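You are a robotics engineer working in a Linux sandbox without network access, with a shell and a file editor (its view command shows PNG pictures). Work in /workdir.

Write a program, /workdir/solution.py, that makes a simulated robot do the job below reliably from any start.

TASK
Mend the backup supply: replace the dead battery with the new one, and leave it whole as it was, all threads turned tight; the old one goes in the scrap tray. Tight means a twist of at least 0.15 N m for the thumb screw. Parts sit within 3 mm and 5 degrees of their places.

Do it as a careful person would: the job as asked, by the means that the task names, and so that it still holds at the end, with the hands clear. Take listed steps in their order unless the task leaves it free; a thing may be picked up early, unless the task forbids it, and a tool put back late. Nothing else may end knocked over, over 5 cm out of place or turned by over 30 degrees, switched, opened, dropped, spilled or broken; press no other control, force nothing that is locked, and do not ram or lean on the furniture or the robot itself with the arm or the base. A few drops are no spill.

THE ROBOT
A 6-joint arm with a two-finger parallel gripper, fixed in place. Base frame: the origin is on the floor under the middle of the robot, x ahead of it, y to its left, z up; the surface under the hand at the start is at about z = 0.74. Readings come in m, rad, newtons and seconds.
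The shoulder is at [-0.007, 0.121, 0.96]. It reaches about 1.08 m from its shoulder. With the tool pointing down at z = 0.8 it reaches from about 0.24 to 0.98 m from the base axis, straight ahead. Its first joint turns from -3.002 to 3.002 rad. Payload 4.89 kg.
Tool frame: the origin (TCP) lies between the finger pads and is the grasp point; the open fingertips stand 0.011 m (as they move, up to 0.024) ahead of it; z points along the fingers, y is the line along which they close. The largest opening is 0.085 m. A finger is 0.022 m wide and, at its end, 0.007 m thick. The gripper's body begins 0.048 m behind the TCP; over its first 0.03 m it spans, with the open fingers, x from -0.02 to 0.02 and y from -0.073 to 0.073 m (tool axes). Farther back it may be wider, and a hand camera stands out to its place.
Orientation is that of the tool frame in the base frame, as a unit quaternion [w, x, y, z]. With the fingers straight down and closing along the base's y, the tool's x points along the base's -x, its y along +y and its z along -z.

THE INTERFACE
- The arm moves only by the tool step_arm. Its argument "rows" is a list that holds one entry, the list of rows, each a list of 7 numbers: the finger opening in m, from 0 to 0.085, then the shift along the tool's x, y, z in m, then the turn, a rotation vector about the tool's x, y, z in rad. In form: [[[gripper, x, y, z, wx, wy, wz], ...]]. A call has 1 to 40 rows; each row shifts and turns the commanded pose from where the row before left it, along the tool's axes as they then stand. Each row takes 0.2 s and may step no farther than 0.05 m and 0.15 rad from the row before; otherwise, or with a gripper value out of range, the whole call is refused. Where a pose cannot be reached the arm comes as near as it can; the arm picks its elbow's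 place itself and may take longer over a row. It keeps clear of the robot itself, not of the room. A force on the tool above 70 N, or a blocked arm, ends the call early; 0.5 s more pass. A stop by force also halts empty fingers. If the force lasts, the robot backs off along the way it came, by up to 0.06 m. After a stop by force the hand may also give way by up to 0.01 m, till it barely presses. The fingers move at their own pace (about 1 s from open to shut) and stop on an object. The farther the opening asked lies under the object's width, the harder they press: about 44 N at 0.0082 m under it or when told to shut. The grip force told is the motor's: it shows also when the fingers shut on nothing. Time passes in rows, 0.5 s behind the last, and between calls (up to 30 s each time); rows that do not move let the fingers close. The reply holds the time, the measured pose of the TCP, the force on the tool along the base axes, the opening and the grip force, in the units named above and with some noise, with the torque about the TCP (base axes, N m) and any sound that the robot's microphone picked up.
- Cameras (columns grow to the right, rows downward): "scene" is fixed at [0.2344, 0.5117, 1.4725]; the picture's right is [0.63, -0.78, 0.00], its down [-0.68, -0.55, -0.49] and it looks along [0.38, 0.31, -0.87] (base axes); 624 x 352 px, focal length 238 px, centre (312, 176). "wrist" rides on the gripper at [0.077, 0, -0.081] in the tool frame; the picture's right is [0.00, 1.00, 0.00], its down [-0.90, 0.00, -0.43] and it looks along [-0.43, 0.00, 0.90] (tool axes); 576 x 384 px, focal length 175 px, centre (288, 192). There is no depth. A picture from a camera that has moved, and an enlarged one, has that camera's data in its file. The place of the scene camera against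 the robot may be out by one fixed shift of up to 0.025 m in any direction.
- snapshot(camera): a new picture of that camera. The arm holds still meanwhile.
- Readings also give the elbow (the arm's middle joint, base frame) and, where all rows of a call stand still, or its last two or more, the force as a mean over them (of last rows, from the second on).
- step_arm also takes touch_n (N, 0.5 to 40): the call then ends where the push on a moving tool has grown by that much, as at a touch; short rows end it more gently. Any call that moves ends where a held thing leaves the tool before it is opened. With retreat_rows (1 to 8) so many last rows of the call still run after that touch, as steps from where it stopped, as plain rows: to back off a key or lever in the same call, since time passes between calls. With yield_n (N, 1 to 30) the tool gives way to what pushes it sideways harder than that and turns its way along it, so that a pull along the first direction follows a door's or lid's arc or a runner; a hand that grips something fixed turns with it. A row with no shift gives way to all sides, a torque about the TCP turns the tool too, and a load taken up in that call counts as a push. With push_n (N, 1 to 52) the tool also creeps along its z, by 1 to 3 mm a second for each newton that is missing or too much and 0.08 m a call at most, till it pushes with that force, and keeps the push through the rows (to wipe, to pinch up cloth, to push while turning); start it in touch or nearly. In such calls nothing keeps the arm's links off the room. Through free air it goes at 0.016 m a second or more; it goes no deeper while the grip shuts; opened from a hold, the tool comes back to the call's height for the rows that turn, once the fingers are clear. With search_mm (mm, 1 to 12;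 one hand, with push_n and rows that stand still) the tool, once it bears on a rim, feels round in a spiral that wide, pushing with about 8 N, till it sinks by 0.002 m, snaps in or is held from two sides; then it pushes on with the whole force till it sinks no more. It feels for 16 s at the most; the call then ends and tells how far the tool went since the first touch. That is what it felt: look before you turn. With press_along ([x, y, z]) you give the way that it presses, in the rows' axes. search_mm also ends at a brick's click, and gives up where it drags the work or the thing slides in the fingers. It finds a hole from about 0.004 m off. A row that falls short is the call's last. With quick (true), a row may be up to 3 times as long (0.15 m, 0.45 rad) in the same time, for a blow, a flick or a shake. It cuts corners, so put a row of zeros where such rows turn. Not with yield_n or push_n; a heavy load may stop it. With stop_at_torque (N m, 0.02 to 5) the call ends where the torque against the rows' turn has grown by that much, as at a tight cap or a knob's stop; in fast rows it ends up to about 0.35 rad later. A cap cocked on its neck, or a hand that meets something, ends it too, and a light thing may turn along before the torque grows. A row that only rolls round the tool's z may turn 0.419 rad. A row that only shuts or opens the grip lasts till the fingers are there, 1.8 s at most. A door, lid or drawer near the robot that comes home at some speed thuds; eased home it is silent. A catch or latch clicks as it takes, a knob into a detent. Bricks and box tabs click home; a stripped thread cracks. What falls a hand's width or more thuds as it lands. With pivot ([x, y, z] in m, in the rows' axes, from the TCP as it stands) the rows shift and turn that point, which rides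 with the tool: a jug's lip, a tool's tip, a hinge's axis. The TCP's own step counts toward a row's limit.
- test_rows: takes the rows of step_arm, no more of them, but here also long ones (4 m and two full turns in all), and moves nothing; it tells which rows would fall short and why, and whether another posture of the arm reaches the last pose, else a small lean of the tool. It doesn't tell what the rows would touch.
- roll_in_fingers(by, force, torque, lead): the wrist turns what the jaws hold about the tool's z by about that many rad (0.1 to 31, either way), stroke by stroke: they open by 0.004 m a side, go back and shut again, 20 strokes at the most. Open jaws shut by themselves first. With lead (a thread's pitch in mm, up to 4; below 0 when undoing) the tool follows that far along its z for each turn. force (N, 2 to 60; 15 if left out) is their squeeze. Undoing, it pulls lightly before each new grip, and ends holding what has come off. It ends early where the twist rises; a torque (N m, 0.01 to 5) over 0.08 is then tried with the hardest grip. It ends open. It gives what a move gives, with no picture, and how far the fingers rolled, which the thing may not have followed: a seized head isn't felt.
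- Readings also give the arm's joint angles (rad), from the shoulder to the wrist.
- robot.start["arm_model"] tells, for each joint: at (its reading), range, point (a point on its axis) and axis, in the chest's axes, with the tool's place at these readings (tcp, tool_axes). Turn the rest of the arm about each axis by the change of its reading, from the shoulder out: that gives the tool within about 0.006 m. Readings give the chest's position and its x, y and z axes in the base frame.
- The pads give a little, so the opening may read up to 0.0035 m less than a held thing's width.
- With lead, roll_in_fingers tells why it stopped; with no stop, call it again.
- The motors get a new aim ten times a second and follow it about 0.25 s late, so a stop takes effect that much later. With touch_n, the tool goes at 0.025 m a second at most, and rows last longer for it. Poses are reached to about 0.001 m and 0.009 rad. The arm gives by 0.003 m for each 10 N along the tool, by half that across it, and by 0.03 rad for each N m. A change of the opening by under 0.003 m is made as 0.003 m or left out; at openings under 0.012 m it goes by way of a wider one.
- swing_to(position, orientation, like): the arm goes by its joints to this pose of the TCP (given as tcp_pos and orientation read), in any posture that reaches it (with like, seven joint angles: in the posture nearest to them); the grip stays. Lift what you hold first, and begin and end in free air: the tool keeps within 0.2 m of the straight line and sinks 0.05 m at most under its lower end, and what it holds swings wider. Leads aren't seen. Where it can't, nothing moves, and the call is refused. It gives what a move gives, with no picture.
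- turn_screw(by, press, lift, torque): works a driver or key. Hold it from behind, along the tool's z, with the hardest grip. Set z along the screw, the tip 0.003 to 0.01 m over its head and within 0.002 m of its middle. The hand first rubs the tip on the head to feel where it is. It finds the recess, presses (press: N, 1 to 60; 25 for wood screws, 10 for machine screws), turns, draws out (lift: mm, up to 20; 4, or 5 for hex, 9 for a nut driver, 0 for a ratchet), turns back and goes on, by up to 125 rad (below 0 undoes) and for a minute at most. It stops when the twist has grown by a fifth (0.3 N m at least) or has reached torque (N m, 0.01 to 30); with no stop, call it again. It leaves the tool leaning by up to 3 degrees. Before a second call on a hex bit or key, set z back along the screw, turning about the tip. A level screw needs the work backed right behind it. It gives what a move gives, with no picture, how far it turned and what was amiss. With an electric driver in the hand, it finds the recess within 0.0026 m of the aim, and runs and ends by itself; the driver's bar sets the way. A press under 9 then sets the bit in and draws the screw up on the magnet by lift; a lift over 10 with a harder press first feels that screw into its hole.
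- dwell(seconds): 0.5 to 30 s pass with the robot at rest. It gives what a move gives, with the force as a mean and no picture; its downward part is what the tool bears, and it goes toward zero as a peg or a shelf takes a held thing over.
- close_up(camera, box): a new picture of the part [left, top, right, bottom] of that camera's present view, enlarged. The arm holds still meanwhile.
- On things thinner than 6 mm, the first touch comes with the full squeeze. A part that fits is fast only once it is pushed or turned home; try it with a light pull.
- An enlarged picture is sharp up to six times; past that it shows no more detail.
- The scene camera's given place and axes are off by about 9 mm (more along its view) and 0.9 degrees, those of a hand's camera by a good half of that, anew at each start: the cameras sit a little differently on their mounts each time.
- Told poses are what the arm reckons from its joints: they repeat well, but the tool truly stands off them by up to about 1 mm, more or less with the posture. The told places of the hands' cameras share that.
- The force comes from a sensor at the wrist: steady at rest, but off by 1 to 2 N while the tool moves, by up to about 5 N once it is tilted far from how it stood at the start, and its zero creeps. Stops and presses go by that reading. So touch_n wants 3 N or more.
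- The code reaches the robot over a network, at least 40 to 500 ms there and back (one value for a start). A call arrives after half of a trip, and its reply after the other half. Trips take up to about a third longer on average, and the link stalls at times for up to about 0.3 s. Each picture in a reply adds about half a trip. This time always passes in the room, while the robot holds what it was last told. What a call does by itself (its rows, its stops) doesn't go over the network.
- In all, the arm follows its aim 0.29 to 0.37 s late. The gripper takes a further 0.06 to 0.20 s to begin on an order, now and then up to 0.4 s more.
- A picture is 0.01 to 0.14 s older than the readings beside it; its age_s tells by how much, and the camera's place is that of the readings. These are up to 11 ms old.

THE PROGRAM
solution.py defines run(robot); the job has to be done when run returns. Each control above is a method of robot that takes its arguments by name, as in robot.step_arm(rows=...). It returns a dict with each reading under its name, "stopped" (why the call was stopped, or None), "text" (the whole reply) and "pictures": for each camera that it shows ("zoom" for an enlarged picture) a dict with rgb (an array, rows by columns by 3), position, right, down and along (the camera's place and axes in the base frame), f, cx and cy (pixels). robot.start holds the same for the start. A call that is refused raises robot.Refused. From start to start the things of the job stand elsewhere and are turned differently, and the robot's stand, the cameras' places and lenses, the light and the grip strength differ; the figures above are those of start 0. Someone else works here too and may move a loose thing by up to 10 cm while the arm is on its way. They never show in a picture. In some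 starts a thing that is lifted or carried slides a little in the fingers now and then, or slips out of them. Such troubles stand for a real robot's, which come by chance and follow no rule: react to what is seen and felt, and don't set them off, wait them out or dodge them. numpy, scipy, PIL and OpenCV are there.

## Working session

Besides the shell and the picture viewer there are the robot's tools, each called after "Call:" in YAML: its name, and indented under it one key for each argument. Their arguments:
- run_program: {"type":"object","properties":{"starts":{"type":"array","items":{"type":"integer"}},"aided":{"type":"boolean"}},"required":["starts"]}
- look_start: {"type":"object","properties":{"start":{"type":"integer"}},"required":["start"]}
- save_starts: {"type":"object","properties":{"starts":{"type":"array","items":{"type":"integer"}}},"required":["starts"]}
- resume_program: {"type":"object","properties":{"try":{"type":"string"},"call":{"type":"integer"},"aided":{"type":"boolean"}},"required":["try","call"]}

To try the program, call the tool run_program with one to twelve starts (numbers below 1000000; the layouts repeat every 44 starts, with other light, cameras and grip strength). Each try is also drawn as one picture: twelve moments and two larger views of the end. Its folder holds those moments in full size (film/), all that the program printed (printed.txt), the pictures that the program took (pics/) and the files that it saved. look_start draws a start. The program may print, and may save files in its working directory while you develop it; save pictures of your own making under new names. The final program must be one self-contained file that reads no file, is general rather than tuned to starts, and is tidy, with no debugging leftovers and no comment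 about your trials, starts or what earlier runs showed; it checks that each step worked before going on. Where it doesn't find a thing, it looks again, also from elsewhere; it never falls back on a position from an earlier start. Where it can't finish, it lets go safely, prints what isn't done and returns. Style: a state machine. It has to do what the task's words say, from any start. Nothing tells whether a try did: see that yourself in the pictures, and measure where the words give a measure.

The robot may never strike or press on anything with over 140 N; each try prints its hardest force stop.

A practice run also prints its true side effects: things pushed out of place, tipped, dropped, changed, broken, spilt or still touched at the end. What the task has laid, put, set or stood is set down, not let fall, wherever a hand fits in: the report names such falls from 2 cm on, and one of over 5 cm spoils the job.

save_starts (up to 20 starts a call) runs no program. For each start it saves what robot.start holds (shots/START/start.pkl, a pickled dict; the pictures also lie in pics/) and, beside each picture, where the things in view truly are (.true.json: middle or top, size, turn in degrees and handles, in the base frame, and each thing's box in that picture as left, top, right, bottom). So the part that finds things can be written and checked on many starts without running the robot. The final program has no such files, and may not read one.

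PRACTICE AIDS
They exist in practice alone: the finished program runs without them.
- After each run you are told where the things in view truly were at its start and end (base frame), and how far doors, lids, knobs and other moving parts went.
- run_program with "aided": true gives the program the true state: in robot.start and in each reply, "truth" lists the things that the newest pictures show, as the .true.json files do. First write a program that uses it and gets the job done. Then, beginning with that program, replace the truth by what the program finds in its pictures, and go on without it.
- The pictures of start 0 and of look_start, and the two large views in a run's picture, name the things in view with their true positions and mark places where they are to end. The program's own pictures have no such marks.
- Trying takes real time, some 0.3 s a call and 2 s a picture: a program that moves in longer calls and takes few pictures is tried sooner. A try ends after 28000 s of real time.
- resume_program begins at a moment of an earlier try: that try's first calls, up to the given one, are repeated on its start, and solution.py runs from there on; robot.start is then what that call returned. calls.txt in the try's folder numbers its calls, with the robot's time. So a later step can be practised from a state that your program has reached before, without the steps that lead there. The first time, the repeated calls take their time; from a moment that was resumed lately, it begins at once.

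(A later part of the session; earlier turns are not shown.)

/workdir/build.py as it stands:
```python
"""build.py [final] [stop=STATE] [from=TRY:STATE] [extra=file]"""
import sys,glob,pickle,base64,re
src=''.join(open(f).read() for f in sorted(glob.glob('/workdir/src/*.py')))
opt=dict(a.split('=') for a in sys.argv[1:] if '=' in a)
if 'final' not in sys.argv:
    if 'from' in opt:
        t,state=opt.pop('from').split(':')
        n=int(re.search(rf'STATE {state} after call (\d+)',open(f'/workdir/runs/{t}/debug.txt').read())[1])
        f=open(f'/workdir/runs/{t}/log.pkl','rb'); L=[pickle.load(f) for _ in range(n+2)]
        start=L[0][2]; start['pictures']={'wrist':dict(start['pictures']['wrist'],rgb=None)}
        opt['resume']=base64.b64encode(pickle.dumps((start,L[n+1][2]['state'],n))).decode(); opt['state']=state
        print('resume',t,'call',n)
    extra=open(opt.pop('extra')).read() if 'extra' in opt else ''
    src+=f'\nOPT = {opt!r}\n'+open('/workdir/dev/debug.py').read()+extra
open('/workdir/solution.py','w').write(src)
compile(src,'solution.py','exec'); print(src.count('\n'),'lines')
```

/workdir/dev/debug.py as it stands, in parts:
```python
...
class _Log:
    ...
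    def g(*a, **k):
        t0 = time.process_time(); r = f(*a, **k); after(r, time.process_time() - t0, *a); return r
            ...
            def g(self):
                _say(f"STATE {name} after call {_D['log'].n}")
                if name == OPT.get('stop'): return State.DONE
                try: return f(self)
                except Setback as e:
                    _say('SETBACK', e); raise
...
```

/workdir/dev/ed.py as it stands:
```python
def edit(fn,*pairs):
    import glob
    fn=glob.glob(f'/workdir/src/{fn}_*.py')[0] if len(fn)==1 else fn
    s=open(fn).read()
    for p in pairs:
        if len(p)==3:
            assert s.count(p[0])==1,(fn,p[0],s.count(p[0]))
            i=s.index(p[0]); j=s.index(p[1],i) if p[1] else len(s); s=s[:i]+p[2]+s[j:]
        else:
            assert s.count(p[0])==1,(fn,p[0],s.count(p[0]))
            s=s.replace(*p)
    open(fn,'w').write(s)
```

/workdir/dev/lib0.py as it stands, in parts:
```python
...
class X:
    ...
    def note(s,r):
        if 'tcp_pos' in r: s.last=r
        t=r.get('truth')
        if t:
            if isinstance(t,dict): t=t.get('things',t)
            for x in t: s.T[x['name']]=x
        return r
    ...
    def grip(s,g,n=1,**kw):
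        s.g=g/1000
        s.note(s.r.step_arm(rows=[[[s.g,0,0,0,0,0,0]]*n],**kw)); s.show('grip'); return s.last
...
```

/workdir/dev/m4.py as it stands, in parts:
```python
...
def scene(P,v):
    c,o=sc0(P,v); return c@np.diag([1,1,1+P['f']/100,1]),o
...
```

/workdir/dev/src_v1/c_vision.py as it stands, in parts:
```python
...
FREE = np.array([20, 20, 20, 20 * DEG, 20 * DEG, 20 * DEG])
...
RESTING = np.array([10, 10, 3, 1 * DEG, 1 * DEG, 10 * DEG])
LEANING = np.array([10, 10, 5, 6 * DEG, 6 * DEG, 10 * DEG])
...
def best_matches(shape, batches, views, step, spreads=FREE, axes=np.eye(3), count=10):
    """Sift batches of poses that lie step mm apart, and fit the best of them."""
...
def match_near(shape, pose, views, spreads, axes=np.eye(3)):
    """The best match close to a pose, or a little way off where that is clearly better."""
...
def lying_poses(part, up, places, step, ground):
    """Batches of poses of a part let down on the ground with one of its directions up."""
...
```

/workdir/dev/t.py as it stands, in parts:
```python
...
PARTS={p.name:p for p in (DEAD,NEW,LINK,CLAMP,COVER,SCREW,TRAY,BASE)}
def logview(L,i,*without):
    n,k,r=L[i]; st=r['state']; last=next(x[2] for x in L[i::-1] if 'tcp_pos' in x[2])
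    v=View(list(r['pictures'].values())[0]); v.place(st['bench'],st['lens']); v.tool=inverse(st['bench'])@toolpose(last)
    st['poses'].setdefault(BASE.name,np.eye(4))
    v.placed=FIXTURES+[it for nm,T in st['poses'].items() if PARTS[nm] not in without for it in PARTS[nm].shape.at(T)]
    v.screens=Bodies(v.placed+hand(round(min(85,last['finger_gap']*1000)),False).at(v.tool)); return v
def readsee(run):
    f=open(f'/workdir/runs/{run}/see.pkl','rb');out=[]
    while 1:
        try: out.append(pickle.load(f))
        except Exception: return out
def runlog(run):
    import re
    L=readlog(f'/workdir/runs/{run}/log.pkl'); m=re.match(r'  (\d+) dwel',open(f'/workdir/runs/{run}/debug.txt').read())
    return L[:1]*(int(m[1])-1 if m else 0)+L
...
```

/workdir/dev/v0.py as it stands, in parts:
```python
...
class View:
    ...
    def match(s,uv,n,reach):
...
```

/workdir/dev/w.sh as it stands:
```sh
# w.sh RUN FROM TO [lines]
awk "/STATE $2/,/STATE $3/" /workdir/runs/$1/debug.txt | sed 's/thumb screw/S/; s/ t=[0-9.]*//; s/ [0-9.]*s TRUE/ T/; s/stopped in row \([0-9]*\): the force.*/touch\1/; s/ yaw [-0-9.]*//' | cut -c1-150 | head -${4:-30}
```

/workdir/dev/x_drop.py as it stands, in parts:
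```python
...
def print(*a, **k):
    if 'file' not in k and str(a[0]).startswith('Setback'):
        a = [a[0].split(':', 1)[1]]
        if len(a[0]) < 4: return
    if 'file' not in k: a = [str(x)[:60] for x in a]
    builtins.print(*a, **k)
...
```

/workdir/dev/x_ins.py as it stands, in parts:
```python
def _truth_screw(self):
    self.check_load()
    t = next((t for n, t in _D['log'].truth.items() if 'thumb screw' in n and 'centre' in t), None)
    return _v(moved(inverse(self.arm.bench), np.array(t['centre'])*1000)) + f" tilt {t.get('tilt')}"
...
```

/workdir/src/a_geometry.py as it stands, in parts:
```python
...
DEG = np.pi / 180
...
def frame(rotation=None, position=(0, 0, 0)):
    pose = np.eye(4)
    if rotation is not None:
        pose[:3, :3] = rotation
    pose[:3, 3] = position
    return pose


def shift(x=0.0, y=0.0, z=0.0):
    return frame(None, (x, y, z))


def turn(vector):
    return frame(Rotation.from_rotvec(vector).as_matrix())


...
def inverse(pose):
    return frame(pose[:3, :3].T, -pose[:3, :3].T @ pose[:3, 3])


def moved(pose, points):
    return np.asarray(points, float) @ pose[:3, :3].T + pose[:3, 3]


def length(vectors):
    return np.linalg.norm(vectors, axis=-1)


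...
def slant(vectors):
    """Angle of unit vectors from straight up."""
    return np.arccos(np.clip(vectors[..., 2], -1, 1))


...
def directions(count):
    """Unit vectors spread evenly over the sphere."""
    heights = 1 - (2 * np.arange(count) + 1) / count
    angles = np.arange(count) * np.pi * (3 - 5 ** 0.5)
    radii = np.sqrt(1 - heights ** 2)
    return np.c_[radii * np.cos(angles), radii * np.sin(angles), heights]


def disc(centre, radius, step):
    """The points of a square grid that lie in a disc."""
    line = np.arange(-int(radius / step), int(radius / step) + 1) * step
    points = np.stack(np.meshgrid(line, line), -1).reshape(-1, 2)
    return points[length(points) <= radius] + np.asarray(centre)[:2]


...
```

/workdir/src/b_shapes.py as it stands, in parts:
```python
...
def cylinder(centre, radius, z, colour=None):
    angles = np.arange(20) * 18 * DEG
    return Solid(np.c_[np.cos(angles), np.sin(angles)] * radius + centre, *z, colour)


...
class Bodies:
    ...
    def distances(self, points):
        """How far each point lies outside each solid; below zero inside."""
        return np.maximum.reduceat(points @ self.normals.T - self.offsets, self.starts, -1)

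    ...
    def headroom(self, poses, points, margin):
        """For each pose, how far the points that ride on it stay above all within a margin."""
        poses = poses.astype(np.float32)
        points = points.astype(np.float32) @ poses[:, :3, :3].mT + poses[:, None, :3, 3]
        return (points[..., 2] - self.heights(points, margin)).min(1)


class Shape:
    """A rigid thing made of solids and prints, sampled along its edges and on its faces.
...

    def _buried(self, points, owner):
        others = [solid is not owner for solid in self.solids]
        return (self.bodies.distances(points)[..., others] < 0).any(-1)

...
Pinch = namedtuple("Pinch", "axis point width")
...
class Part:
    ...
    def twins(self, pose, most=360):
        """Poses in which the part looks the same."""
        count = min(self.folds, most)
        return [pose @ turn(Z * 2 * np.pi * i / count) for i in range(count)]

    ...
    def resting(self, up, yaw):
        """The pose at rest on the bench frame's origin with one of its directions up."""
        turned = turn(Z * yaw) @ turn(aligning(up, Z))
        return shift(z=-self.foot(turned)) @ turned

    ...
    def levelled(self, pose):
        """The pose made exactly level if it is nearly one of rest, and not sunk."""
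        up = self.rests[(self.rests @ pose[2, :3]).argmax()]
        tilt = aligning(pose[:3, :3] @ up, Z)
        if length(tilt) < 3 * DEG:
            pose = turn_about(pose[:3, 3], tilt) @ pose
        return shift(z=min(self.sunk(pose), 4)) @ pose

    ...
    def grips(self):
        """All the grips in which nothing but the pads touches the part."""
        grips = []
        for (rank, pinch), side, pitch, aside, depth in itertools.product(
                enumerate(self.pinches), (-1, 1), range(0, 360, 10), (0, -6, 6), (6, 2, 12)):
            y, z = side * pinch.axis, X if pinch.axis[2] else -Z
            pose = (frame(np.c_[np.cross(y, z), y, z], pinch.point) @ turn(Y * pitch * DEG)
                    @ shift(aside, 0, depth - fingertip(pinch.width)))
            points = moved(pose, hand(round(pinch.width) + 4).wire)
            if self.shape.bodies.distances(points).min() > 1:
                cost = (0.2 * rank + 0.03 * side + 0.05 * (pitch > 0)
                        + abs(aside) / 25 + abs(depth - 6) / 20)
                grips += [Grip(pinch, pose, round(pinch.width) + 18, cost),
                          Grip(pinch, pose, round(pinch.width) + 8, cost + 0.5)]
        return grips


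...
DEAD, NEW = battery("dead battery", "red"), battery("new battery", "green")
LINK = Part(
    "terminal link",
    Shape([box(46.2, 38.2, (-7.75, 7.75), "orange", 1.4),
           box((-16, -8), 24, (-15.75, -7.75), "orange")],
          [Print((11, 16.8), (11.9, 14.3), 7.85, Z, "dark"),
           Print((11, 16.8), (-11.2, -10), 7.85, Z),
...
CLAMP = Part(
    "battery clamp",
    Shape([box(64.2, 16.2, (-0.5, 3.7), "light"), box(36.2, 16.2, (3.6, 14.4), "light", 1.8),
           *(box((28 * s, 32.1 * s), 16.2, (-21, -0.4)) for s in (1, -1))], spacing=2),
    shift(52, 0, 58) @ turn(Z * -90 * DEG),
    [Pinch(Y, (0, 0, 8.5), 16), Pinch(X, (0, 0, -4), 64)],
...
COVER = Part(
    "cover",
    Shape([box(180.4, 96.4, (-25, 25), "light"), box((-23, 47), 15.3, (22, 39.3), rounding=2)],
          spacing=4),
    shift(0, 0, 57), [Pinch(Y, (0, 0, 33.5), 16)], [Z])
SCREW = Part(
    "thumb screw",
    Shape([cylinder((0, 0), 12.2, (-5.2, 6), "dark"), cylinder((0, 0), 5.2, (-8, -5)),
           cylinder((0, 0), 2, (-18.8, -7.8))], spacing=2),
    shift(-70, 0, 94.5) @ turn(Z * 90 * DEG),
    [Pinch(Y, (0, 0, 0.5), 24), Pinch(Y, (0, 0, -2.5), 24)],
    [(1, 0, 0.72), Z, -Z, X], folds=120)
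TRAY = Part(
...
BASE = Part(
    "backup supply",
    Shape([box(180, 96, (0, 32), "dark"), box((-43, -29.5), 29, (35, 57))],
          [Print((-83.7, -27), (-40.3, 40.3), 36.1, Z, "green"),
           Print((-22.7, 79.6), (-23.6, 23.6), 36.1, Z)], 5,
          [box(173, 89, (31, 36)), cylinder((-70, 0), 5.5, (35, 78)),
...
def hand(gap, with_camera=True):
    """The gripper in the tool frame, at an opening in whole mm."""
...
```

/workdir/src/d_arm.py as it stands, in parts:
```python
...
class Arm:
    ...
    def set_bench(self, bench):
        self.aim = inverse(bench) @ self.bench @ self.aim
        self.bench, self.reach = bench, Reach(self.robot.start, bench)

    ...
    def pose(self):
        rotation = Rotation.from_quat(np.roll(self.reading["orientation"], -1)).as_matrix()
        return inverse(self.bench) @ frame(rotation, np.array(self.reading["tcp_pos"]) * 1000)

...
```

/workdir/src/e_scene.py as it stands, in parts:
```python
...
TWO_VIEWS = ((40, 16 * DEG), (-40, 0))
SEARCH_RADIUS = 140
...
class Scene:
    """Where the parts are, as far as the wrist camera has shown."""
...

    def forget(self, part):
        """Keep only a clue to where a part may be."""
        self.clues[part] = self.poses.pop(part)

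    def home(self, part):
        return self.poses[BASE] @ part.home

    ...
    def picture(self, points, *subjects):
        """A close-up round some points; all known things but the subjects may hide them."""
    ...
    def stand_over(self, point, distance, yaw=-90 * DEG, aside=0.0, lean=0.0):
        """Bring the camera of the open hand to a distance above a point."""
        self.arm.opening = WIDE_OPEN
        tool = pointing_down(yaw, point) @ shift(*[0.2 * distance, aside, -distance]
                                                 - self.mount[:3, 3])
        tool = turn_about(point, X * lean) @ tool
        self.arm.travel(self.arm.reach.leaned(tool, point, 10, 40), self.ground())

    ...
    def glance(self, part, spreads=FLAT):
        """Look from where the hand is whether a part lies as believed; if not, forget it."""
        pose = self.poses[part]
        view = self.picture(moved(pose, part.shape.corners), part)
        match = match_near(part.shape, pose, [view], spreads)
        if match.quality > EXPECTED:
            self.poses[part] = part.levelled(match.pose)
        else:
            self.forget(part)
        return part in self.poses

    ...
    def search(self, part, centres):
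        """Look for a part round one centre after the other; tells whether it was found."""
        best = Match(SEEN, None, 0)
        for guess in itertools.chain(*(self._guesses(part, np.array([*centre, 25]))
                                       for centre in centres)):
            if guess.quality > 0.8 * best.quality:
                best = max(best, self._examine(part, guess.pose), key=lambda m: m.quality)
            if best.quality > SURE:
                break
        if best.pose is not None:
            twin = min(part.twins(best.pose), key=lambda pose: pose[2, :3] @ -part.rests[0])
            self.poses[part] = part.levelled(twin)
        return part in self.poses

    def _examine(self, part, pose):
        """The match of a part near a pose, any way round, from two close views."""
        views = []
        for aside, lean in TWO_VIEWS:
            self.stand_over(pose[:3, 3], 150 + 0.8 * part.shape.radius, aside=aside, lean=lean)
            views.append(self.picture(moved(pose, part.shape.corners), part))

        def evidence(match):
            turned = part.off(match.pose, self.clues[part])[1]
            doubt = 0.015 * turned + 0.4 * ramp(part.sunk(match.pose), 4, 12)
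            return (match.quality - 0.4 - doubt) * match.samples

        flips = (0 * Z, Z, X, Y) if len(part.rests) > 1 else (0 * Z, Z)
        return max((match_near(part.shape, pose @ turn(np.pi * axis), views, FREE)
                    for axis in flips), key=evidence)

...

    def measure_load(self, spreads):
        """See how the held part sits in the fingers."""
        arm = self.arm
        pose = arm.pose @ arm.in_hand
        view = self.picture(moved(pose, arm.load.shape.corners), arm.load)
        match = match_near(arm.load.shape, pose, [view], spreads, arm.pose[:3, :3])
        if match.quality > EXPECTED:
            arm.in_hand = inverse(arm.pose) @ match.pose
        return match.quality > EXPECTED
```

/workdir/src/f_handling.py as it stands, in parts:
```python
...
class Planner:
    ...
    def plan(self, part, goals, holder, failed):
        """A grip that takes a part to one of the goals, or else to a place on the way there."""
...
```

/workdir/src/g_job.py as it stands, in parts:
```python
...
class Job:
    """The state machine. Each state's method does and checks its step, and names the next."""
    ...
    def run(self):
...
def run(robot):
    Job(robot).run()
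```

View /workdir/pics/m.png

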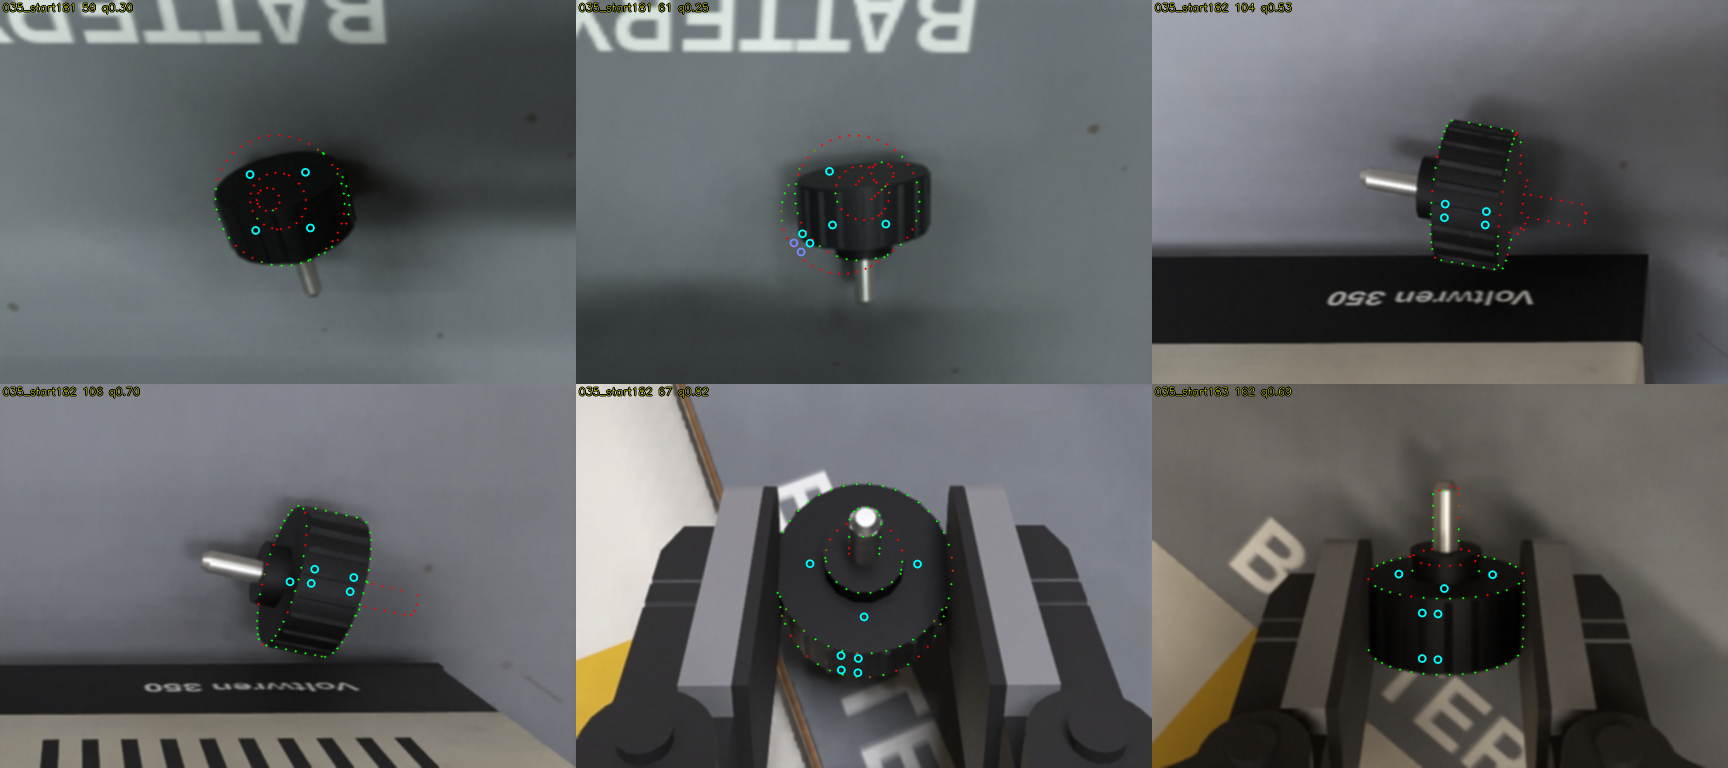

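```bash
cd /workdir && for r in runs/035_*; do echo $r; awk '/INJECT|left the tool;.*measured one$/{if(!/SETBACK/){w=1; printf "%s -> ", substr($0,1,48)}} w&&/SEE.*screw.*TRUE/{sub(/.*TRUE/,""); print; w=0}' $r/debug.txt; done; f(){ awk "/INJECT/{n++} n>=$2" runs/$1/debug.txt | grep -v '^  ' | sed 's/thumb screw/S/; s/ [0-9.]*s TRUE/ T/; s/ yaw [-0-9.]*//; s/ d(.*) a([^)]*)//' | cut -c1-130 | head -$3; }; f 035_start177 2 12 | tail -8;  f 035_start178 2 12 | tail -8
```

```text
runs/035_start177
INJECT thumb screw (-67 -28 116) ->  (-64.8 -21.2 93.2) yaw 190.9 tilt 90
INJECT thumb screw (-63 -89 107) ->  (-66.3 -73.6 12.2) yaw 184.9 tilt 90
runs/035_start178
INJECT thumb screw (-67 -34 115) ->  (-69.8 5.3 87) yaw 97.0 tilt 42
INJECT thumb screw (-60 -108 86) ->  (-63.4 -118.5 11) yaw -8.0 tilt 90
runs/035_start179
INJECT thumb screw (-66 -46 116) ->  (-39.3 -68.6 8.4) yaw -5.0 tilt 53
INJECT thumb screw (-63 -109 87) ->  (-54.8 -109.6 11.4) yaw -132.0 tilt 90
runs/035_start180
INJECT thumb screw (-70 -12 116) ->  (-69.2 -0.7 85.4) yaw 95.0 tilt 0
INJECT thumb screw (-65 -58 114) ->  (-90.4 -79.9 11.4) yaw 21.0 tilt 180
runs/035_start181
INJECT thumb screw (-60 -116 76) ->  (-59.6 -98.4 10.9) yaw 7.0 tilt 90
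runs/035_start182
INJECT thumb screw (-62 -94 99) ->  (-50.7 -134.4 12.9) yaw -62.0 tilt 180
  68 step26 t=333.1 (195.5 -126.2 45.6) y-71.0 u ->  (139.5 -133.6 8.9) yaw -6.0 tilt 53
INJECT thumb screw (5 -47 115) ->  (-53.5 -66.5 11.9) yaw 78.0 tilt 90
runs/035_start183
INJECT thumb screw (-66 -58 115) ->  (-96.1 -83.4 11.5) yaw 4.0 tilt 90
INJECT thumb screw (-62 -116 80) ->  (-51.6 -109.5 11.5) yaw 222.0 tilt 90
  163 step34 t=746.1 (142.8 -105.4 47.6) y-59.0  ->  (101.1 -113.8 8.5) yaw -7.0 tilt 53
runs/035_start184
INJECT thumb screw (-62 -83 112) ->  (-22.8 -175.7 0.7) yaw 10.0 tilt 180
INJECT thumb screw (-63 -111 85) ->  (-56 -111.4 11.7) yaw 15.0 tilt 90
SEE 98 S x2 q=0.37 (-53.9 -83.7 103) y-149.3 u(-71.1 -24.5 65.9) T (-66.3 -73.6 12.2) tilt 90
SEE 98 S x2 q=0.06 (-68 -0.6 94.8) y90.3 u(-1.9 1.1) T (-66.3 -73.6 12.2) tilt 90
SEE 103 S x2 q=0.43 (-67 -65 10.9) y-20.1 u(-0.7 22) T (-66.3 -73.6 12.2) tilt 90
SEE 103 S x2 q=0.42 (-67.1 -65.2 10.9) y164.6 u(1.8 -22.4) T (-66.3 -73.6 12.2) tilt 90
SEE 103 S x2 q=0.33 (-66 -66.2 10) y-10.4 u(14.1 -9.1 -98.6) T (-66.3 -73.6 12.2) tilt 90
SEE 103 S x2 q=0.34 (-67.2 -64.4 12.1) y155.8 u(-17.6 20.6 -96.2) T (-66.3 -73.6 12.2) tilt 90
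SEE 107 S x2 q=0.48 (-67.7 -64.5 13.5) y43.3 u(70.7 37.4 60) T (-66.3 -73.6 12.2) tilt 90
SEE 107 S x2 q=0.49 (-67.7 -64.5 13.6) y-158.2 u(-52.8 -60.4 59.7) T (-66.3 -73.6 12.2) tilt 90
SEE 128 S x2 q=0.24 (-45.5 -82.9 98.8) y-97.1 u(-94.9 -9.6 29.9) T (-63.4 -118.5 11) tilt 90
SEE 128 S x2 q=0.00 (-72.1 2.8 95.2) y90.0 u(-0.2 0) T (-63.4 -118.5 11) tilt 90
SEE 132 S x2 q=0.32 (-63.9 -126.6 12) y-9.7 u(8.4 0.4) T (-63.4 -118.5 11) tilt 90
SEE 132 S x2 q=0.34 (-63.9 -126.8 12.5) y157.8 u(-11.4 -2.6) T (-63.4 -118.5 11) tilt 90
SEE 132 S x2 q=0.27 (-63.9 -126.4 13.1) y-13.3 u(0.9 -13.3 -99.1) T (-63.4 -118.5 11) tilt 90
SEE 132 S x2 q=0.28 (-64.1 -126.6 13.4) y168.1 u(-1 12 -99.3) T (-63.4 -118.5 11) tilt 90
SEE 136 S x2 q=0.39 (-63.9 -126.5 11.6) y-70.8 u(-0.5 2.4) T (-63.4 -118.5 11) tilt 90
SEE 136 S x2 q=0.39 (-63.7 -126.8 12.2) y95.6 u(-3.3 -15.6) T (-63.4 -118.5 11) tilt 90
```

```bash
cd /workdir && cat > /tmp/e.py <<'EOF'
exec(open('dev/ed.py').read())
edit('e',('''        flips = (0 * Z, Z, X, Y)''','''    def measure_load''','''        starts = [pose, pose @ turn(np.pi * Z)]
        if len(part.rests) > 1:
            starts += [pose @ turn(np.pi * axis) for axis in (X, Y)]
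            starts += [match.pose for match in self._lying(part, part.rests, RESTING, views,
                                                           pose[:3, 3], part.shape.radius / 2 + 8)]
        return max((match_near(part.shape, start, views, FREE) for start in starts), key=evidence)

    def _lying(self, part, ups, spreads, views, centre, radius):
        """The best match within a disc for each way up that a part may lie."""
        step = np.clip(part.shape.radius / 7, min(4, radius / 8), 12)
        places, ground = disc(centre, radius, step), self.ground(part)
        return [best_matches(part.shape, lying_poses(part, up, places, step, ground),
                             views, step, spreads, count=3)[0] for up in ups]

    def _guesses(self, part, centre):
        """Matches of a part round a centre: at its clue or home, at rest, leaning any way."""
        area, views = disc(centre, SEARCH_RADIUS + part.shape.radius / 2, 20), []
        for aside, lean in TWO_VIEWS:
            self.stand_over(centre, 260, aside=aside, lean=lean)
            views.append(self.picture(np.c_[area, np.zeros(len(area))], part))

        def best_of(ups, spreads):
            return max(self._lying(part, ups, spreads, views, centre, SEARCH_RADIUS),
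                       key=lambda match: match.quality)

        yield match_near(part.shape, self.clues[part], views, LEANING)
        if part.pinches:
            yield match_near(part.shape, self.home(part), views, LEANING)
        yield best_of(part.rests, RESTING)
        if len(part.rests) > 1:
            yield best_of(directions(40), LEANING)
        elif part.pinches:
            yield best_of(directions(200)[:16], LEANING)

'''))
EOF
python /tmp/e.py; cat > dev/t3.py <<'EOF'
exec(open('/workdir/dev/t.py').read())
import types,re
from multiprocessing import Pool
if 'round' in sys.argv:
    head=cylinder((0, 0), 12.2, (-5.2, 6), "dark"); head.rounding=0.8
    col=cylinder((0, 0), 5.2, (-8, -5)); col.rounding=0.8 if 'col' in sys.argv else 0
    SCREW.shape=Shape([head,col,cylinder((0, 0), 2, (-18.8, -7.8))], spacing=2)
def one(run):
    L=runlog(run); S=[s for s in readsee(run) if s[1]==SCREW.name and s[2]==2 and np.all(s[6][0]==FREE)]
    out=[];done=set();last=None
    for s in S:
        if s[0] in done: continue
        done.add(s[0]); i=s[0]; j=max(k for k in range(i) if L[k][2].get('pictures'))
        st=L[i][2]['state']; t=next((t for t in L[i][2].get('truth') or [] if t['name']==SCREW.name),None)
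        if not t: continue
        c=moved(inverse(st['bench']),np.array(t['centre'])*1000)
        if last is not None and length(c-last)<2: continue
        last=c
        views=[logview(L,k,SCREW) for k in (j,i)]; it=iter(views)
        sc=Scene.__new__(Scene); sc.stand_over=lambda *a,**k:None; sc.picture=lambda *a:next(it); sc.obstacles=[]
        sc.poses={PARTS[n]:T for n,T in st['poses'].items()}; sc.clues={PARTS[n]:T for n,T in st['clues'].items()}
        t0=time.process_time(); m=sc._examine(SCREW,s[3])
        out.append(f"{run[-3:]} {i} q{m.quality:.2f} tilt {slant(m.pose[:3,2])/DEG:.0f}/{t['tilt']} err {moved(m.pose,[0,0,-7])-c} {time.process_time()-t0:.0f}s")
    return out
with Pool(4) as p:
    for o in p.map(one,[r.split('/')[-1] for r in sorted(glob.glob('/workdir/runs/035_*'))]): print('\n'.join(o))
EOF
nproc; OMP_NUM_THREADS=1 OPENBLAS_NUM_THREADS=1 python dev/t3.py > /tmp/a; OMP_NUM_THREADS=1 OPENBLAS_NUM_THREADS=1 python dev/t3.py round col > /tmp/b; paste /tmp/a /tmp/b
```

```text
2
177 64 q0.89 tilt 90/90 err [-0.29 -1.09  0.6 ] 7s	177 64 q0.87 tilt 89/90 err [-0.27 -1.17  0.66] 6s
177 103 q0.68 tilt 89/90 err [-0.34 -1.26  1.51] 7s	177 103 q0.73 tilt 90/90 err [-0.42 -1.3   1.78] 9s
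177 316 q0.83 tilt 90/90 err [-0.34 -0.99  0.5 ] 6s	177 316 q0.82 tilt 89/90 err [-0.38 -1.08  0.69] 9s
177 338 q0.87 tilt 54/54 err [-0.34 -1.03  0.27] 6s	177 338 q0.96 tilt 52/54 err [-0.46 -1.04  0.32] 9s
178 63 q0.49 tilt 12/42 err [-0.22  3.33 -4.57] 6s	178 63 q0.89 tilt 41/42 err [0.71 1.   1.52] 5s
178 132 q0.81 tilt 90/90 err [0.92 1.47 1.84] 7s	178 132 q0.67 tilt 89/90 err [0.89 1.21 2.09] 8s
179 64 q0.91 tilt 54/53 err [-0.59 -0.1   1.44] 7s	179 64 q0.94 tilt 50/53 err [-0.3  -0.32  1.47] 6s
179 107 q0.73 tilt 90/90 err [-1.21  0.13  1.7 ] 6s	179 107 q0.71 tilt 89/90 err [-1.24  0.16  1.47] 8s
179 130 q0.86 tilt 54/54 err [-0.76 -0.26  0.84] 6s	179 130 q0.95 tilt 52/54 err [-0.88 -0.26  0.88] 8s
180 60 q0.90 tilt 1/0 err [-0.77  0.63  2.41] 6s	180 60 q0.98 tilt 2/0 err [-0.93  0.6   2.86] 6s
180 84 q0.88 tilt 54/54 err [-0.49  1.    1.15] 6s	180 84 q0.93 tilt 50/54 err [-0.44  0.61  1.08] 8s
180 112 q0.83 tilt 180/180 err [-0.72  0.11  2.02] 6s	180 112 q0.78 tilt 180/180 err [-0.77  0.05  2.32] 8s
181 61 q0.77 tilt 90/90 err [-0.47  0.81  2.37] 5s	181 61 q0.84 tilt 89/90 err [-0.46  0.75  2.28] 8s
182 60 q0.83 tilt 180/180 err [-0.19 -1.06  1.18] 6s	182 60 q0.83 tilt 180/180 err [-0.24 -1.13  1.44] 8s
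182 81 q0.81 tilt 54/53 err [-0.62 -1.33  1.16] 6s	182 81 q0.83 tilt 53/53 err [-0.62 -1.29  1.28] 8s
182 106 q0.70 tilt 90/90 err [ 0.18 -0.68  1.87] 6s	182 106 q0.68 tilt 90/90 err [ 0.21 -0.8   2.33] 6s
183 62 q0.68 tilt 89/90 err [-1.06 -0.56  1.84] 5s	183 62 q0.67 tilt 91/90 err [-1.12 -0.63  2.18] 8s
183 156 q0.73 tilt 90/90 err [-1.55 -0.5   1.42] 6s	183 156 q0.82 tilt 89/90 err [-1.53 -0.63  1.65] 7s
183 177 q0.66 tilt 53/53 err [-1.38 -0.1  -0.08] 5s	183 177 q0.67 tilt 53/53 err [-1.41 -0.1   0.04] 6s
184 57 q0.78 tilt 180/180 err [-0.76 -1.05  1.36] 5s	184 57 q0.76 tilt 180/180 err [-0.76 -1.19  1.72] 8s
184 112 q0.85 tilt 90/90 err [-0.28 -0.31  1.48] 6s	184 112 q0.87 tilt 89/90 err [-0.29 -0.4   1.49] 8s
184 135 q0.88 tilt 54/54 err [-0.61 -0.83  0.92] 6s	184 135 q0.97 tilt 52/54 err [-0.73 -0.79  1.01] 6s
```

```bash
cd /workdir && cat > /tmp/e.py <<'EOF'
exec(open('dev/ed.py').read())
edit('e',('''        starts = [pose, pose @ turn(np.pi * Z)]''','''    def measure_load''','''        close = self._lying(part, views, pose[:3, 3], 8 + part.shape.radius / 2)
        flips = (0 * Z, Z, X, Y) if len(part.rests) > 1 else (0 * Z, Z)
        return max((match_near(part.shape, start @ turn(np.pi * axis), views, FREE)
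                    for start in (pose, *(match.pose for match in close)) for axis in flips),
                   key=evidence)

    def _guesses(self, part, centre):
        """Matches of a part round a centre: at its clue, at its home, or anywhere."""
        area, views = disc(centre, SEARCH_RADIUS + part.shape.radius / 2, 20), []
        for aside, lean in TWO_VIEWS:
            self.stand_over(centre, 260, aside=aside, lean=lean)
            views.append(self.picture(np.c_[area, np.zeros(len(area))], part))
        yield match_near(part.shape, self.clues[part], views, LEANING)
        if part.pinches:
            yield match_near(part.shape, self.home(part), views, LEANING)
        yield from self._lying(part, views, centre, SEARCH_RADIUS)

    def _lying(self, part, views, centre, radius):
        """The best matches of a part within a disc: at rest, and leaning any way."""
        step = np.clip(part.shape.radius / 7, min(4, radius / 8), 12)
        places, ground = disc(centre, radius, step), self.ground(part)

        def best_of(ups, spreads):
            return max((best_matches(part.shape, lying_poses(part, up, places, step, ground),
                                     views, step, spreads, count=3)[0] for up in ups),
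                       key=lambda match: match.quality)

        yield best_of(part.rests, RESTING)
        if len(part.rests) > 1:
            yield best_of(directions(40), LEANING)
        elif part.pinches:
            yield best_of(directions(200)[:16], LEANING)

'''),
('''    def forget(self, part):''','''    def note(self, part, pose):
        """Keep a pose that was seen, levelled and let down onto what lies just under it."""
        pose = part.levelled(pose)
        gap = self.ground(part).headroom(pose[None], part.shape.wire, 0)[0]
        self.poses[part] = shift(z=-gap) @ pose if 0 < gap < 3 else pose

    def forget(self, part):'''),
("self.poses[part] = part.levelled(match.pose)","self.note(part, match.pose)"),
("self.poses[part] = part.levelled(twin)","self.note(part, twin)"))
edit('b',('''    [Pinch(Y, (0, 0, 0.5), 24), Pinch(Y, (0, 0, -2.5), 24)],
    [(1, 0, 0.72), Z, -Z, X], folds=120)''','''    [Pinch(Y, (0, 0, 0.5), 24), Pinch(Y, (0, 0, -2.5), 24), Pinch(Z, (0, 0, -6.4), 25),
     Pinch(Z, (8.5, 0, 0.4), 11)],
    [(1, 0, 0.72), -Z, X], folds=120)'''),
('''            points = moved(pose, hand(round(pinch.width) + 4).wire)
            if self.shape.bodies.distances(points).min() > 1:
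''','''            fingers = hand(round(pinch.width) + 4)
            if fingers.clears(self.shape, pose) and self.shape.clears(fingers, inverse(pose)):
'''),
('''    def _buried(self''','''    def clears(self, other, pose):
        """Whether the edges stay out of another shape, at a pose in that one's frame."""
        return other.bodies.distances(moved(pose, self.wire)).min() > 1

    def _buried(self'''))
EOF
python - <<'EOF'
exec(open('/workdir/dev/t.py').read())
t=time.time();print([(p.name,len(p.grips)) for p in (NEW,LINK,CLAMP,COVER,SCREW)],time.time()-t)
EOF
python /tmp/e.py; python - <<'EOF'
exec(open('/workdir/dev/t.py').read())
t=time.time();print([(p.name,len(p.grips)) for p in (NEW,LINK,CLAMP,COVER,SCREW)],time.time()-t)
print([sum(g.pinch is p for g in SCREW.grips) for p in SCREW.pinches])
EOF
OMP_NUM_THREADS=1 OPENBLAS_NUM_THREADS=1 python dev/t3.py
```

```text
[('new battery', 5228), ('terminal link', 3212), ('battery clamp', 2576), ('cover', 140), ('thumb screw', 2592)] 1.457033395767212
[('new battery', 4972), ('terminal link', 3196), ('battery clamp', 2544), ('cover', 140), ('thumb screw', 3924)] 2.9634764194488525
[1296, 1296, 1296, 36]
177 64 q0.88 tilt 90/90 err [-0.26 -1.08  0.61] 16s
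177 103 q0.68 tilt 89/90 err [-0.34 -1.26  1.51] 15s
177 316 q0.84 tilt 90/90 err [-0.32 -0.94  0.46] 15s
177 338 q0.89 tilt 54/54 err [-0.34 -1.04  0.28] 18s
178 63 q0.81 tilt 42/42 err [0.68 0.96 1.35] 15s
178 132 q0.81 tilt 90/90 err [0.92 1.47 1.84] 14s
179 64 q0.91 tilt 54/53 err [-0.58 -0.07  1.41] 16s
179 107 q0.73 tilt 90/90 err [-1.19  0.19  1.58] 14s
179 130 q0.87 tilt 54/54 err [-0.76 -0.25  0.81] 14s
180 60 q0.91 tilt 1/0 err [-0.77  0.62  2.41] 16s
180 84 q0.88 tilt 54/54 err [-0.49  1.    1.15] 15s
180 112 q0.83 tilt 180/180 err [-0.72  0.11  2.02] 15s
181 61 q0.80 tilt 90/90 err [-0.49  0.81  2.33] 14s
182 60 q0.83 tilt 180/180 err [-0.19 -1.06  1.16] 17s
182 81 q0.81 tilt 54/53 err [-0.61 -1.34  1.2 ] 16s
182 106 q0.70 tilt 90/90 err [ 0.18 -0.68  1.87] 16s
183 62 q0.68 tilt 89/90 err [-1.04 -0.57  1.85] 16s
183 156 q0.74 tilt 90/90 err [-1.61 -0.57  1.47] 15s
183 177 q0.66 tilt 53/53 err [-1.32 -0.12 -0.01] 16s
184 57 q0.79 tilt 180/180 err [-0.77 -1.06  1.36] 16s
184 112 q0.85 tilt 90/90 err [-0.3  -0.34  1.59] 16s
184 135 q0.88 tilt 54/54 err [-0.61 -0.83  0.92] 17s
```

```bash
cd /workdir && cat > dev/t4.py <<'EOF'
exec(open('/workdir/dev/t.py').read())
def mk(run,i):
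    L=runlog(run); st=L[i][2]['state']
    class R: start=L[0][2]
    j=Job(R); j.arm.set_bench(st['bench']); j.scene.poses={PARTS[n]:T for n,T in st['poses'].items()}; return j
if __name__=='__main__':
  for run in ('035_start182','035_start184'):
    j=mk(run,40)
    for up in SCREW.rests:
        for yaw in range(0,360,45):
          out=[]
          for side in (-1,1):
            P=SCREW.resting(up,yaw*DEG); c=moved(P,SCREW.shape.corners)
            j.scene.poses[SCREW]=shift(-60,-49.5-c[:,1].max() if side<0 else 49.5-c[:,1].min())@P
            t=time.time(); n=0
            try:
                p=j.planner.plan(SCREW,SCREW.twins(SCREW.home,12),BASE,[])
                out.append(f"p{[p.grip.pinch is q for q in SCREW.pinches].index(True)} sl{slant(-(p.source@p.grip.pose)[:3,2])/DEG:.0f} ->{slant(p.goal[:3,2])/DEG:.0f} {time.time()-t:.0f}s")
            except Setback as e: out.append(str(e)[:20])
          print(run[-3:],f"{slant(up)/DEG:.0f}",yaw,out)
          if up[2]<-.9: break
EOF
python dev/t4.py
```

```text
182 54 0 ['p3 sl45 ->54 3s', 'p3 sl40 ->54 3s']
182 54 45 ['the fingers cannot g', 'the fingers cannot g']
182 54 90 ['p0 sl24 ->0 1s', 'p0 sl6 ->54 2s']
182 54 135 ['the fingers cannot g', 'the fingers cannot g']
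182 54 180 ['p3 sl40 ->54 2s', 'p3 sl38 ->54 2s']
182 54 225 ['p3 sl40 ->54 2s', 'the fingers cannot g']
182 54 270 ['p0 sl6 ->54 3s', 'p0 sl24 ->0 1s']
182 54 315 ['p3 sl40 ->54 2s', 'the fingers cannot g']
182 180 0 ['p1 sl30 ->90 2s', 'p1 sl10 ->180 2s']
182 90 0 ['p3 sl20 ->54 2s', 'p3 sl20 ->54 2s']
182 90 45 ['p3 sl50 ->54 2s', 'p3 sl36 ->54 2s']
182 90 90 ['p0 sl20 ->54 2s', 'p1 sl10 ->90 2s']
182 90 135 ['p3 sl50 ->54 2s', 'the fingers cannot g']
182 90 180 ['p3 sl20 ->54 3s', 'p3 sl20 ->54 3s']
182 90 225 ['p3 sl50 ->54 2s', 'p3 sl34 ->54 2s']
182 90 270 ['p1 sl10 ->90 2s', 'p0 sl20 ->54 2s']
182 90 315 ['p3 sl40 ->54 2s', 'the fingers cannot g']
184 54 0 ['p3 sl40 ->54 2s', 'the fingers cannot g']
184 54 45 ['the fingers cannot g', 'the fingers cannot g']
184 54 90 ['p0 sl24 ->0 1s', 'p0 sl6 ->54 2s']
184 54 135 ['the fingers cannot g', 'the fingers cannot g']
184 54 180 ['p3 sl40 ->54 2s', 'p3 sl36 ->54 2s']
184 54 225 ['p3 sl40 ->54 3s', 'the fingers cannot g']
184 54 270 ['p0 sl6 ->54 2s', 'p0 sl4 ->54 2s']
184 54 315 ['p3 sl40 ->54 2s', 'the fingers cannot g']
184 180 0 ['p1 sl30 ->90 3s', 'p1 sl10 ->180 2s']
184 90 0 ['p3 sl20 ->54 2s', 'p3 sl10 ->54 3s']
184 90 45 ['p3 sl50 ->54 3s', 'the fingers cannot g']
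184 90 90 ['p0 sl20 ->54 3s', 'p1 sl10 ->90 3s']
184 90 135 ['p3 sl40 ->54 3s', 'the fingers cannot g']
184 90 180 ['p3 sl20 ->54 3s', 'p3 sl10 ->54 3s']
184 90 225 ['p3 sl50 ->54 3s', 'the fingers cannot g']
184 90 270 ['p1 sl10 ->90 2s', 'p0 sl10 ->54 2s']
184 90 315 ['the fingers cannot g', 'the fingers cannot g']
```

```bash
cd /workdir && python build.py extra=dev/x_drop.py short=screw pool='REMOVE_SCREW|FIT_SCREW' cap=1300
```

```text
1867 lines
```

Call:
run_program:
  starts: [182,183,185,186,187,188,189,190]
  aided: true

```text
start 182: the program ran to its end; ended at 618 s after 173 calls; force stops 2, the hardest at 73 N; side effects: none; picture: runs/036_start182/film.png
truly, at the start (base frame, m): new battery middle [0.647, 0.429, 0.781], turned -174.0 degrees; supply cover middle [0.46, 0.566, 0.816], turned -45.0 degrees; thumb screw middle [0.41, 0.615, 0.835], turned -45.0 degrees; ups scrap top [0.343, 0.795, 0.756], turned -45.0 degrees; backup supply unit middle [0.46, 0.566, 0.791], turned -45.0 degrees; grey job board middle [0.467, 0.573, 0.746], turned -45.0 degrees; blue staff t-shirt middle [0.808, 0.22, 0.784], its own corners (two of the hem, then the upper outer ends) [[0.747, 0.148, 0.743], [0.802, 0.241, 0.742], [0.842, 0.072, 0.752], [0.717, 0.214, 0.741]], the middle of its top edge [0.908, 0.275, 0.745], 12% lying open
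truly, at the end (base frame, m): new battery middle [0.647, 0.43, 0.781], turned -174.0 degrees; supply cover middle [0.46, 0.567, 0.817], turned -45.0 degrees; thumb screw middle [0.357, 0.582, 0.764], turned 37.0 degrees; ups scrap top [0.343, 0.796, 0.756], turned -45.0 degrees; backup supply unit middle [0.46, 0.566, 0.791], turned -45.0 degrees; grey job board middle [0.467, 0.573, 0.746], turned -45.0 degrees; scrap tray middle [0.343, 0.796, 0.767], turned -45.0 degrees; backup supply leaflet middle [0.708, 0.731, 0.873], turned -46.0 degrees
INJECT thumb screw (-64 -66 115)
INJECT thumb screw (-61 -116 80)
 the hand did not get where it should: stopped in row 10: th
 the hand did not get where it should: out of reach.
 the hand did not get where it should: out of reach.
 the hand did not get where it should: stopped in row 2: the
 the hand did not get where it should: stopped in row 2: the
Not done: set the thumb screw on its thread; tighten the thu

start 183: the program ran to its end; ended at 1316 s after 231 calls; force stops 0; side effects: none; picture: runs/036_start183/film.png
truly, at the start (base frame, m): new battery middle [0.796, 0.379, 0.781], turned -91.0 degrees; supply cover middle [0.601, 0.566, 0.816], turned -45.0 degrees; thumb screw middle [0.552, 0.615, 0.835], turned -45.0 degrees; ups scrap top [0.484, 0.795, 0.756], turned -45.0 degrees
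truly, at the end (base frame, m): new battery middle [0.796, 0.379, 0.781], turned -91.0 degrees; supply cover middle [0.601, 0.566, 0.817], turned -45.0 degrees; thumb screw middle [0.201, 0.557, 0.752], turned 158.0 degrees; ups scrap top [0.484, 0.795, 0.756], turned -45.0 degrees; backup supply unit middle [0.601, 0.566, 0.791], turned -45.0 degrees; grey job board middle [0.608, 0.573, 0.746], turned -45.0 degrees; backup supply leaflet middle [0.777, 0.804, 0.873], turned -44.0 degrees; scrap tray middle [0.484, 0.795, 0.767], turned -45.0 degrees
INJECT thumb screw (-69 -12 117)
INJECT thumb screw (-68 -28 116)
 the thumb screw is not to be found.
 the thumb screw is not to be found.
 the thumb screw is not to be found.
TIME CAP

start 185: the program ran to its end; ended at 839 s after 221 calls; force stops 0; side effects: none; picture: runs/036_start185/film.png
truly, at the start (base frame, m): new battery middle [0.727, 0.451, 0.781], turned 116.0 degrees; supply cover middle [0.46, 0.566, 0.816], turned -45.0 degrees; thumb screw middle [0.41, 0.615, 0.835], turned -45.0 degrees; ups scrap top [0.343, 0.795, 0.756], turned -45.0 degrees
truly, at the end (base frame, m): new battery middle [0.727, 0.451, 0.781], turned 116.0 degrees; supply cover middle [0.459, 0.567, 0.817], turned -45.0 degrees; thumb screw middle [0.41, 0.616, 0.835], turned -99.0 degrees; ups scrap top [0.343, 0.796, 0.756], turned -45.0 degrees; backup supply unit middle [0.459, 0.566, 0.791], turned -45.0 degrees; grey job board middle [0.467, 0.573, 0.746], turned -45.0 degrees; scrap tray middle [0.343, 0.796, 0.767], turned -45.0 degrees; backup supply leaflet middle [0.689, 0.739, 0.873], turned -44.0 degrees
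INJECT thumb screw (-59 -115 75)
INJECT thumb screw (-65 -81 112)
The supply is mended.

start 186: the program ran to its end; ended at 772 s after 173 calls; force stops 0; side effects: none; picture: runs/036_start186/film.png
truly, at the start (base frame, m): new battery middle [0.838, 0.431, 0.781], turned -72.0 degrees; supply cover middle [0.565, 0.531, 0.816], turned -45.0 degrees; thumb screw middle [0.516, 0.58, 0.835], turned -45.0 degrees; ups scrap top [0.449, 0.76, 0.756], turned -45.0 degrees; backup supply unit middle [0.565, 0.531, 0.791], turned -45.0 degrees; grey job board middle [0.573, 0.538, 0.746], turned -45.0 degrees
truly, at the end (base frame, m): new battery middle [0.838, 0.431, 0.781], turned -72.0 degrees; supply cover middle [0.566, 0.531, 0.817], turned -45.0 degrees; thumb screw middle [0.516, 0.58, 0.835], turned 51.0 degrees; ups scrap top [0.449, 0.76, 0.756], turned -45.0 degrees; backup supply unit middle [0.566, 0.531, 0.791], turned -45.0 degrees; grey job board middle [0.573, 0.538, 0.746], turned -45.0 degrees; scrap tray middle [0.449, 0.76, 0.767], turned -45.0 degrees; backup supply leaflet middle [0.767, 0.732, 0.873], turned -45.0 degrees
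INJECT thumb screw (-59 -115 76)
INJECT thumb screw (-59 -110 85)
The supply is mended.

start 187: the program ran to its end; ended at 755 s after 165 calls; force stops 0; side effects: none; picture: runs/036_start187/film.png
truly, at the start (base frame, m): new battery middle [0.728, 0.421, 0.781], turned 26.0 degrees; supply cover middle [0.53, 0.566, 0.816], turned -45.0 degrees; thumb screw middle [0.481, 0.615, 0.835], turned -45.0 degrees; ups scrap top [0.414, 0.795, 0.756], turned -45.0 degrees; blue staff t-shirt middle [0.878, 0.22, 0.784], its own corners (two of the hem, then the upper outer ends) [[0.818, 0.148, 0.743], [0.873, 0.241, 0.742], [0.913, 0.072, 0.752], [0.788, 0.214, 0.741]], the middle of its top edge [0.979, 0.275, 0.745], 12% lying open
truly, at the end (base frame, m): new battery middle [0.728, 0.421, 0.781], turned 26.0 degrees; supply cover middle [0.53, 0.566, 0.817], turned -45.0 degrees; thumb screw middle [0.48, 0.615, 0.835], turned 98.0 degrees; ups scrap top [0.414, 0.795, 0.756], turned -45.0 degrees; backup supply unit middle [0.53, 0.566, 0.791], turned -45.0 degrees; grey job board middle [0.537, 0.573, 0.746], turned -45.0 degrees; scrap tray middle [0.414, 0.795, 0.767], turned -45.0 degrees; backup supply leaflet middle [0.738, 0.769, 0.873], turned -43.0 degrees
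INJECT thumb screw (-60 -116 52)
INJECT thumb screw (-64 -61 114)
The supply is mended.

start 188: the program ran to its end; ended at 591 s after 164 calls; force stops 1, the hardest at 72 N; side effects: none; picture: runs/036_start188/film.png
truly, at the start (base frame, m): new battery middle [0.823, 0.368, 0.781], turned 42.0 degrees; supply cover middle [0.566, 0.53, 0.816], turned -45.0 degrees; thumb screw middle [0.516, 0.58, 0.835], turned -45.0 degrees; ups scrap top [0.449, 0.76, 0.756], turned -45.0 degrees
truly, at the end (base frame, m): new battery middle [0.823, 0.368, 0.781], turned 42.0 degrees; supply cover middle [0.566, 0.532, 0.817], turned -45.0 degrees; thumb screw middle [0.48, 0.523, 0.761], turned -15.0 degrees; ups scrap top [0.449, 0.761, 0.756], turned -45.0 degrees; backup supply unit middle [0.566, 0.531, 0.791], turned -45.0 degrees; grey job board middle [0.573, 0.538, 0.746], turned -45.0 degrees; scrap tray middle [0.449, 0.761, 0.767], turned -45.0 degrees; backup supply leaflet middle [0.744, 0.756, 0.873], turned -45.0 degrees
INJECT thumb screw (-60 -115 75)
INJECT thumb screw (-64 -68 113)
 the hand did not get where it should: out of reach.
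 the hand did not get where it should: out of reach.
 the hand did not get where it should: out of reach.
 the hand did not get where it should: out of reach.
 the hand did not get where it should: stopped in row 2: the
Not done: set the thumb screw on its thread; tighten the thu

start 189: the program ran to its end; ended at 779 s after 169 calls; force stops 0; side effects: none; picture: runs/036_start189/film.png
truly, at the start (base frame, m): new battery middle [0.841, 0.51, 0.781], turned -138.0 degrees; supply cover middle [0.566, 0.601, 0.816], turned -45.0 degrees; thumb screw middle [0.516, 0.651, 0.835], turned -45.0 degrees; ups scrap top [0.449, 0.831, 0.756], turned -45.0 degrees; backup supply unit middle [0.566, 0.601, 0.791], turned -45.0 degrees; grey job board middle [0.573, 0.608, 0.746], turned -45.0 degrees
truly, at the end (base frame, m): new battery middle [0.841, 0.51, 0.781], turned -138.0 degrees; supply cover middle [0.565, 0.6, 0.817], turned -45.0 degrees; thumb screw middle [0.516, 0.651, 0.835], turned 98.0 degrees; ups scrap top [0.449, 0.831, 0.756], turned -45.0 degrees; backup supply unit middle [0.565, 0.601, 0.791], turned -45.0 degrees; grey job board middle [0.573, 0.608, 0.746], turned -45.0 degrees; scrap tray middle [0.449, 0.831, 0.767], turned -45.0 degrees; backup supply leaflet middle [0.75, 0.83, 0.873], turned -44.0 degrees
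INJECT thumb screw (-69 -15 116)
INJECT thumb screw (-66 -54 115)
The supply is mended.

start 190: the program ran to its end; ended at 693 s after 162 calls; force stops 0; side effects: none; picture: runs/036_start190/film.png
truly, at the start (base frame, m): new battery middle [0.729, 0.357, 0.781], turned -67.0 degrees; supply cover middle [0.495, 0.53, 0.816], turned -45.0 degrees; thumb screw middle [0.445, 0.58, 0.835], turned -45.0 degrees; ups scrap top [0.378, 0.76, 0.756], turned -45.0 degrees
truly, at the end (base frame, m): new battery middle [0.729, 0.357, 0.781], turned -67.0 degrees; supply cover middle [0.495, 0.53, 0.817], turned -45.0 degrees; thumb screw middle [0.445, 0.58, 0.835], turned -56.0 degrees; ups scrap top [0.378, 0.76, 0.756], turned -45.0 degrees; backup supply unit middle [0.495, 0.53, 0.791], turned -45.0 degrees; grey job board middle [0.502, 0.537, 0.746], turned -45.0 degrees; scrap tray middle [0.378, 0.76, 0.767], turned -45.0 degrees; backup supply leaflet middle [0.698, 0.739, 0.873], turned -46.0 degrees
INJECT thumb screw (-68 -17 116)
INJECT thumb screw (-59 -110 84)
The supply is mended.
```

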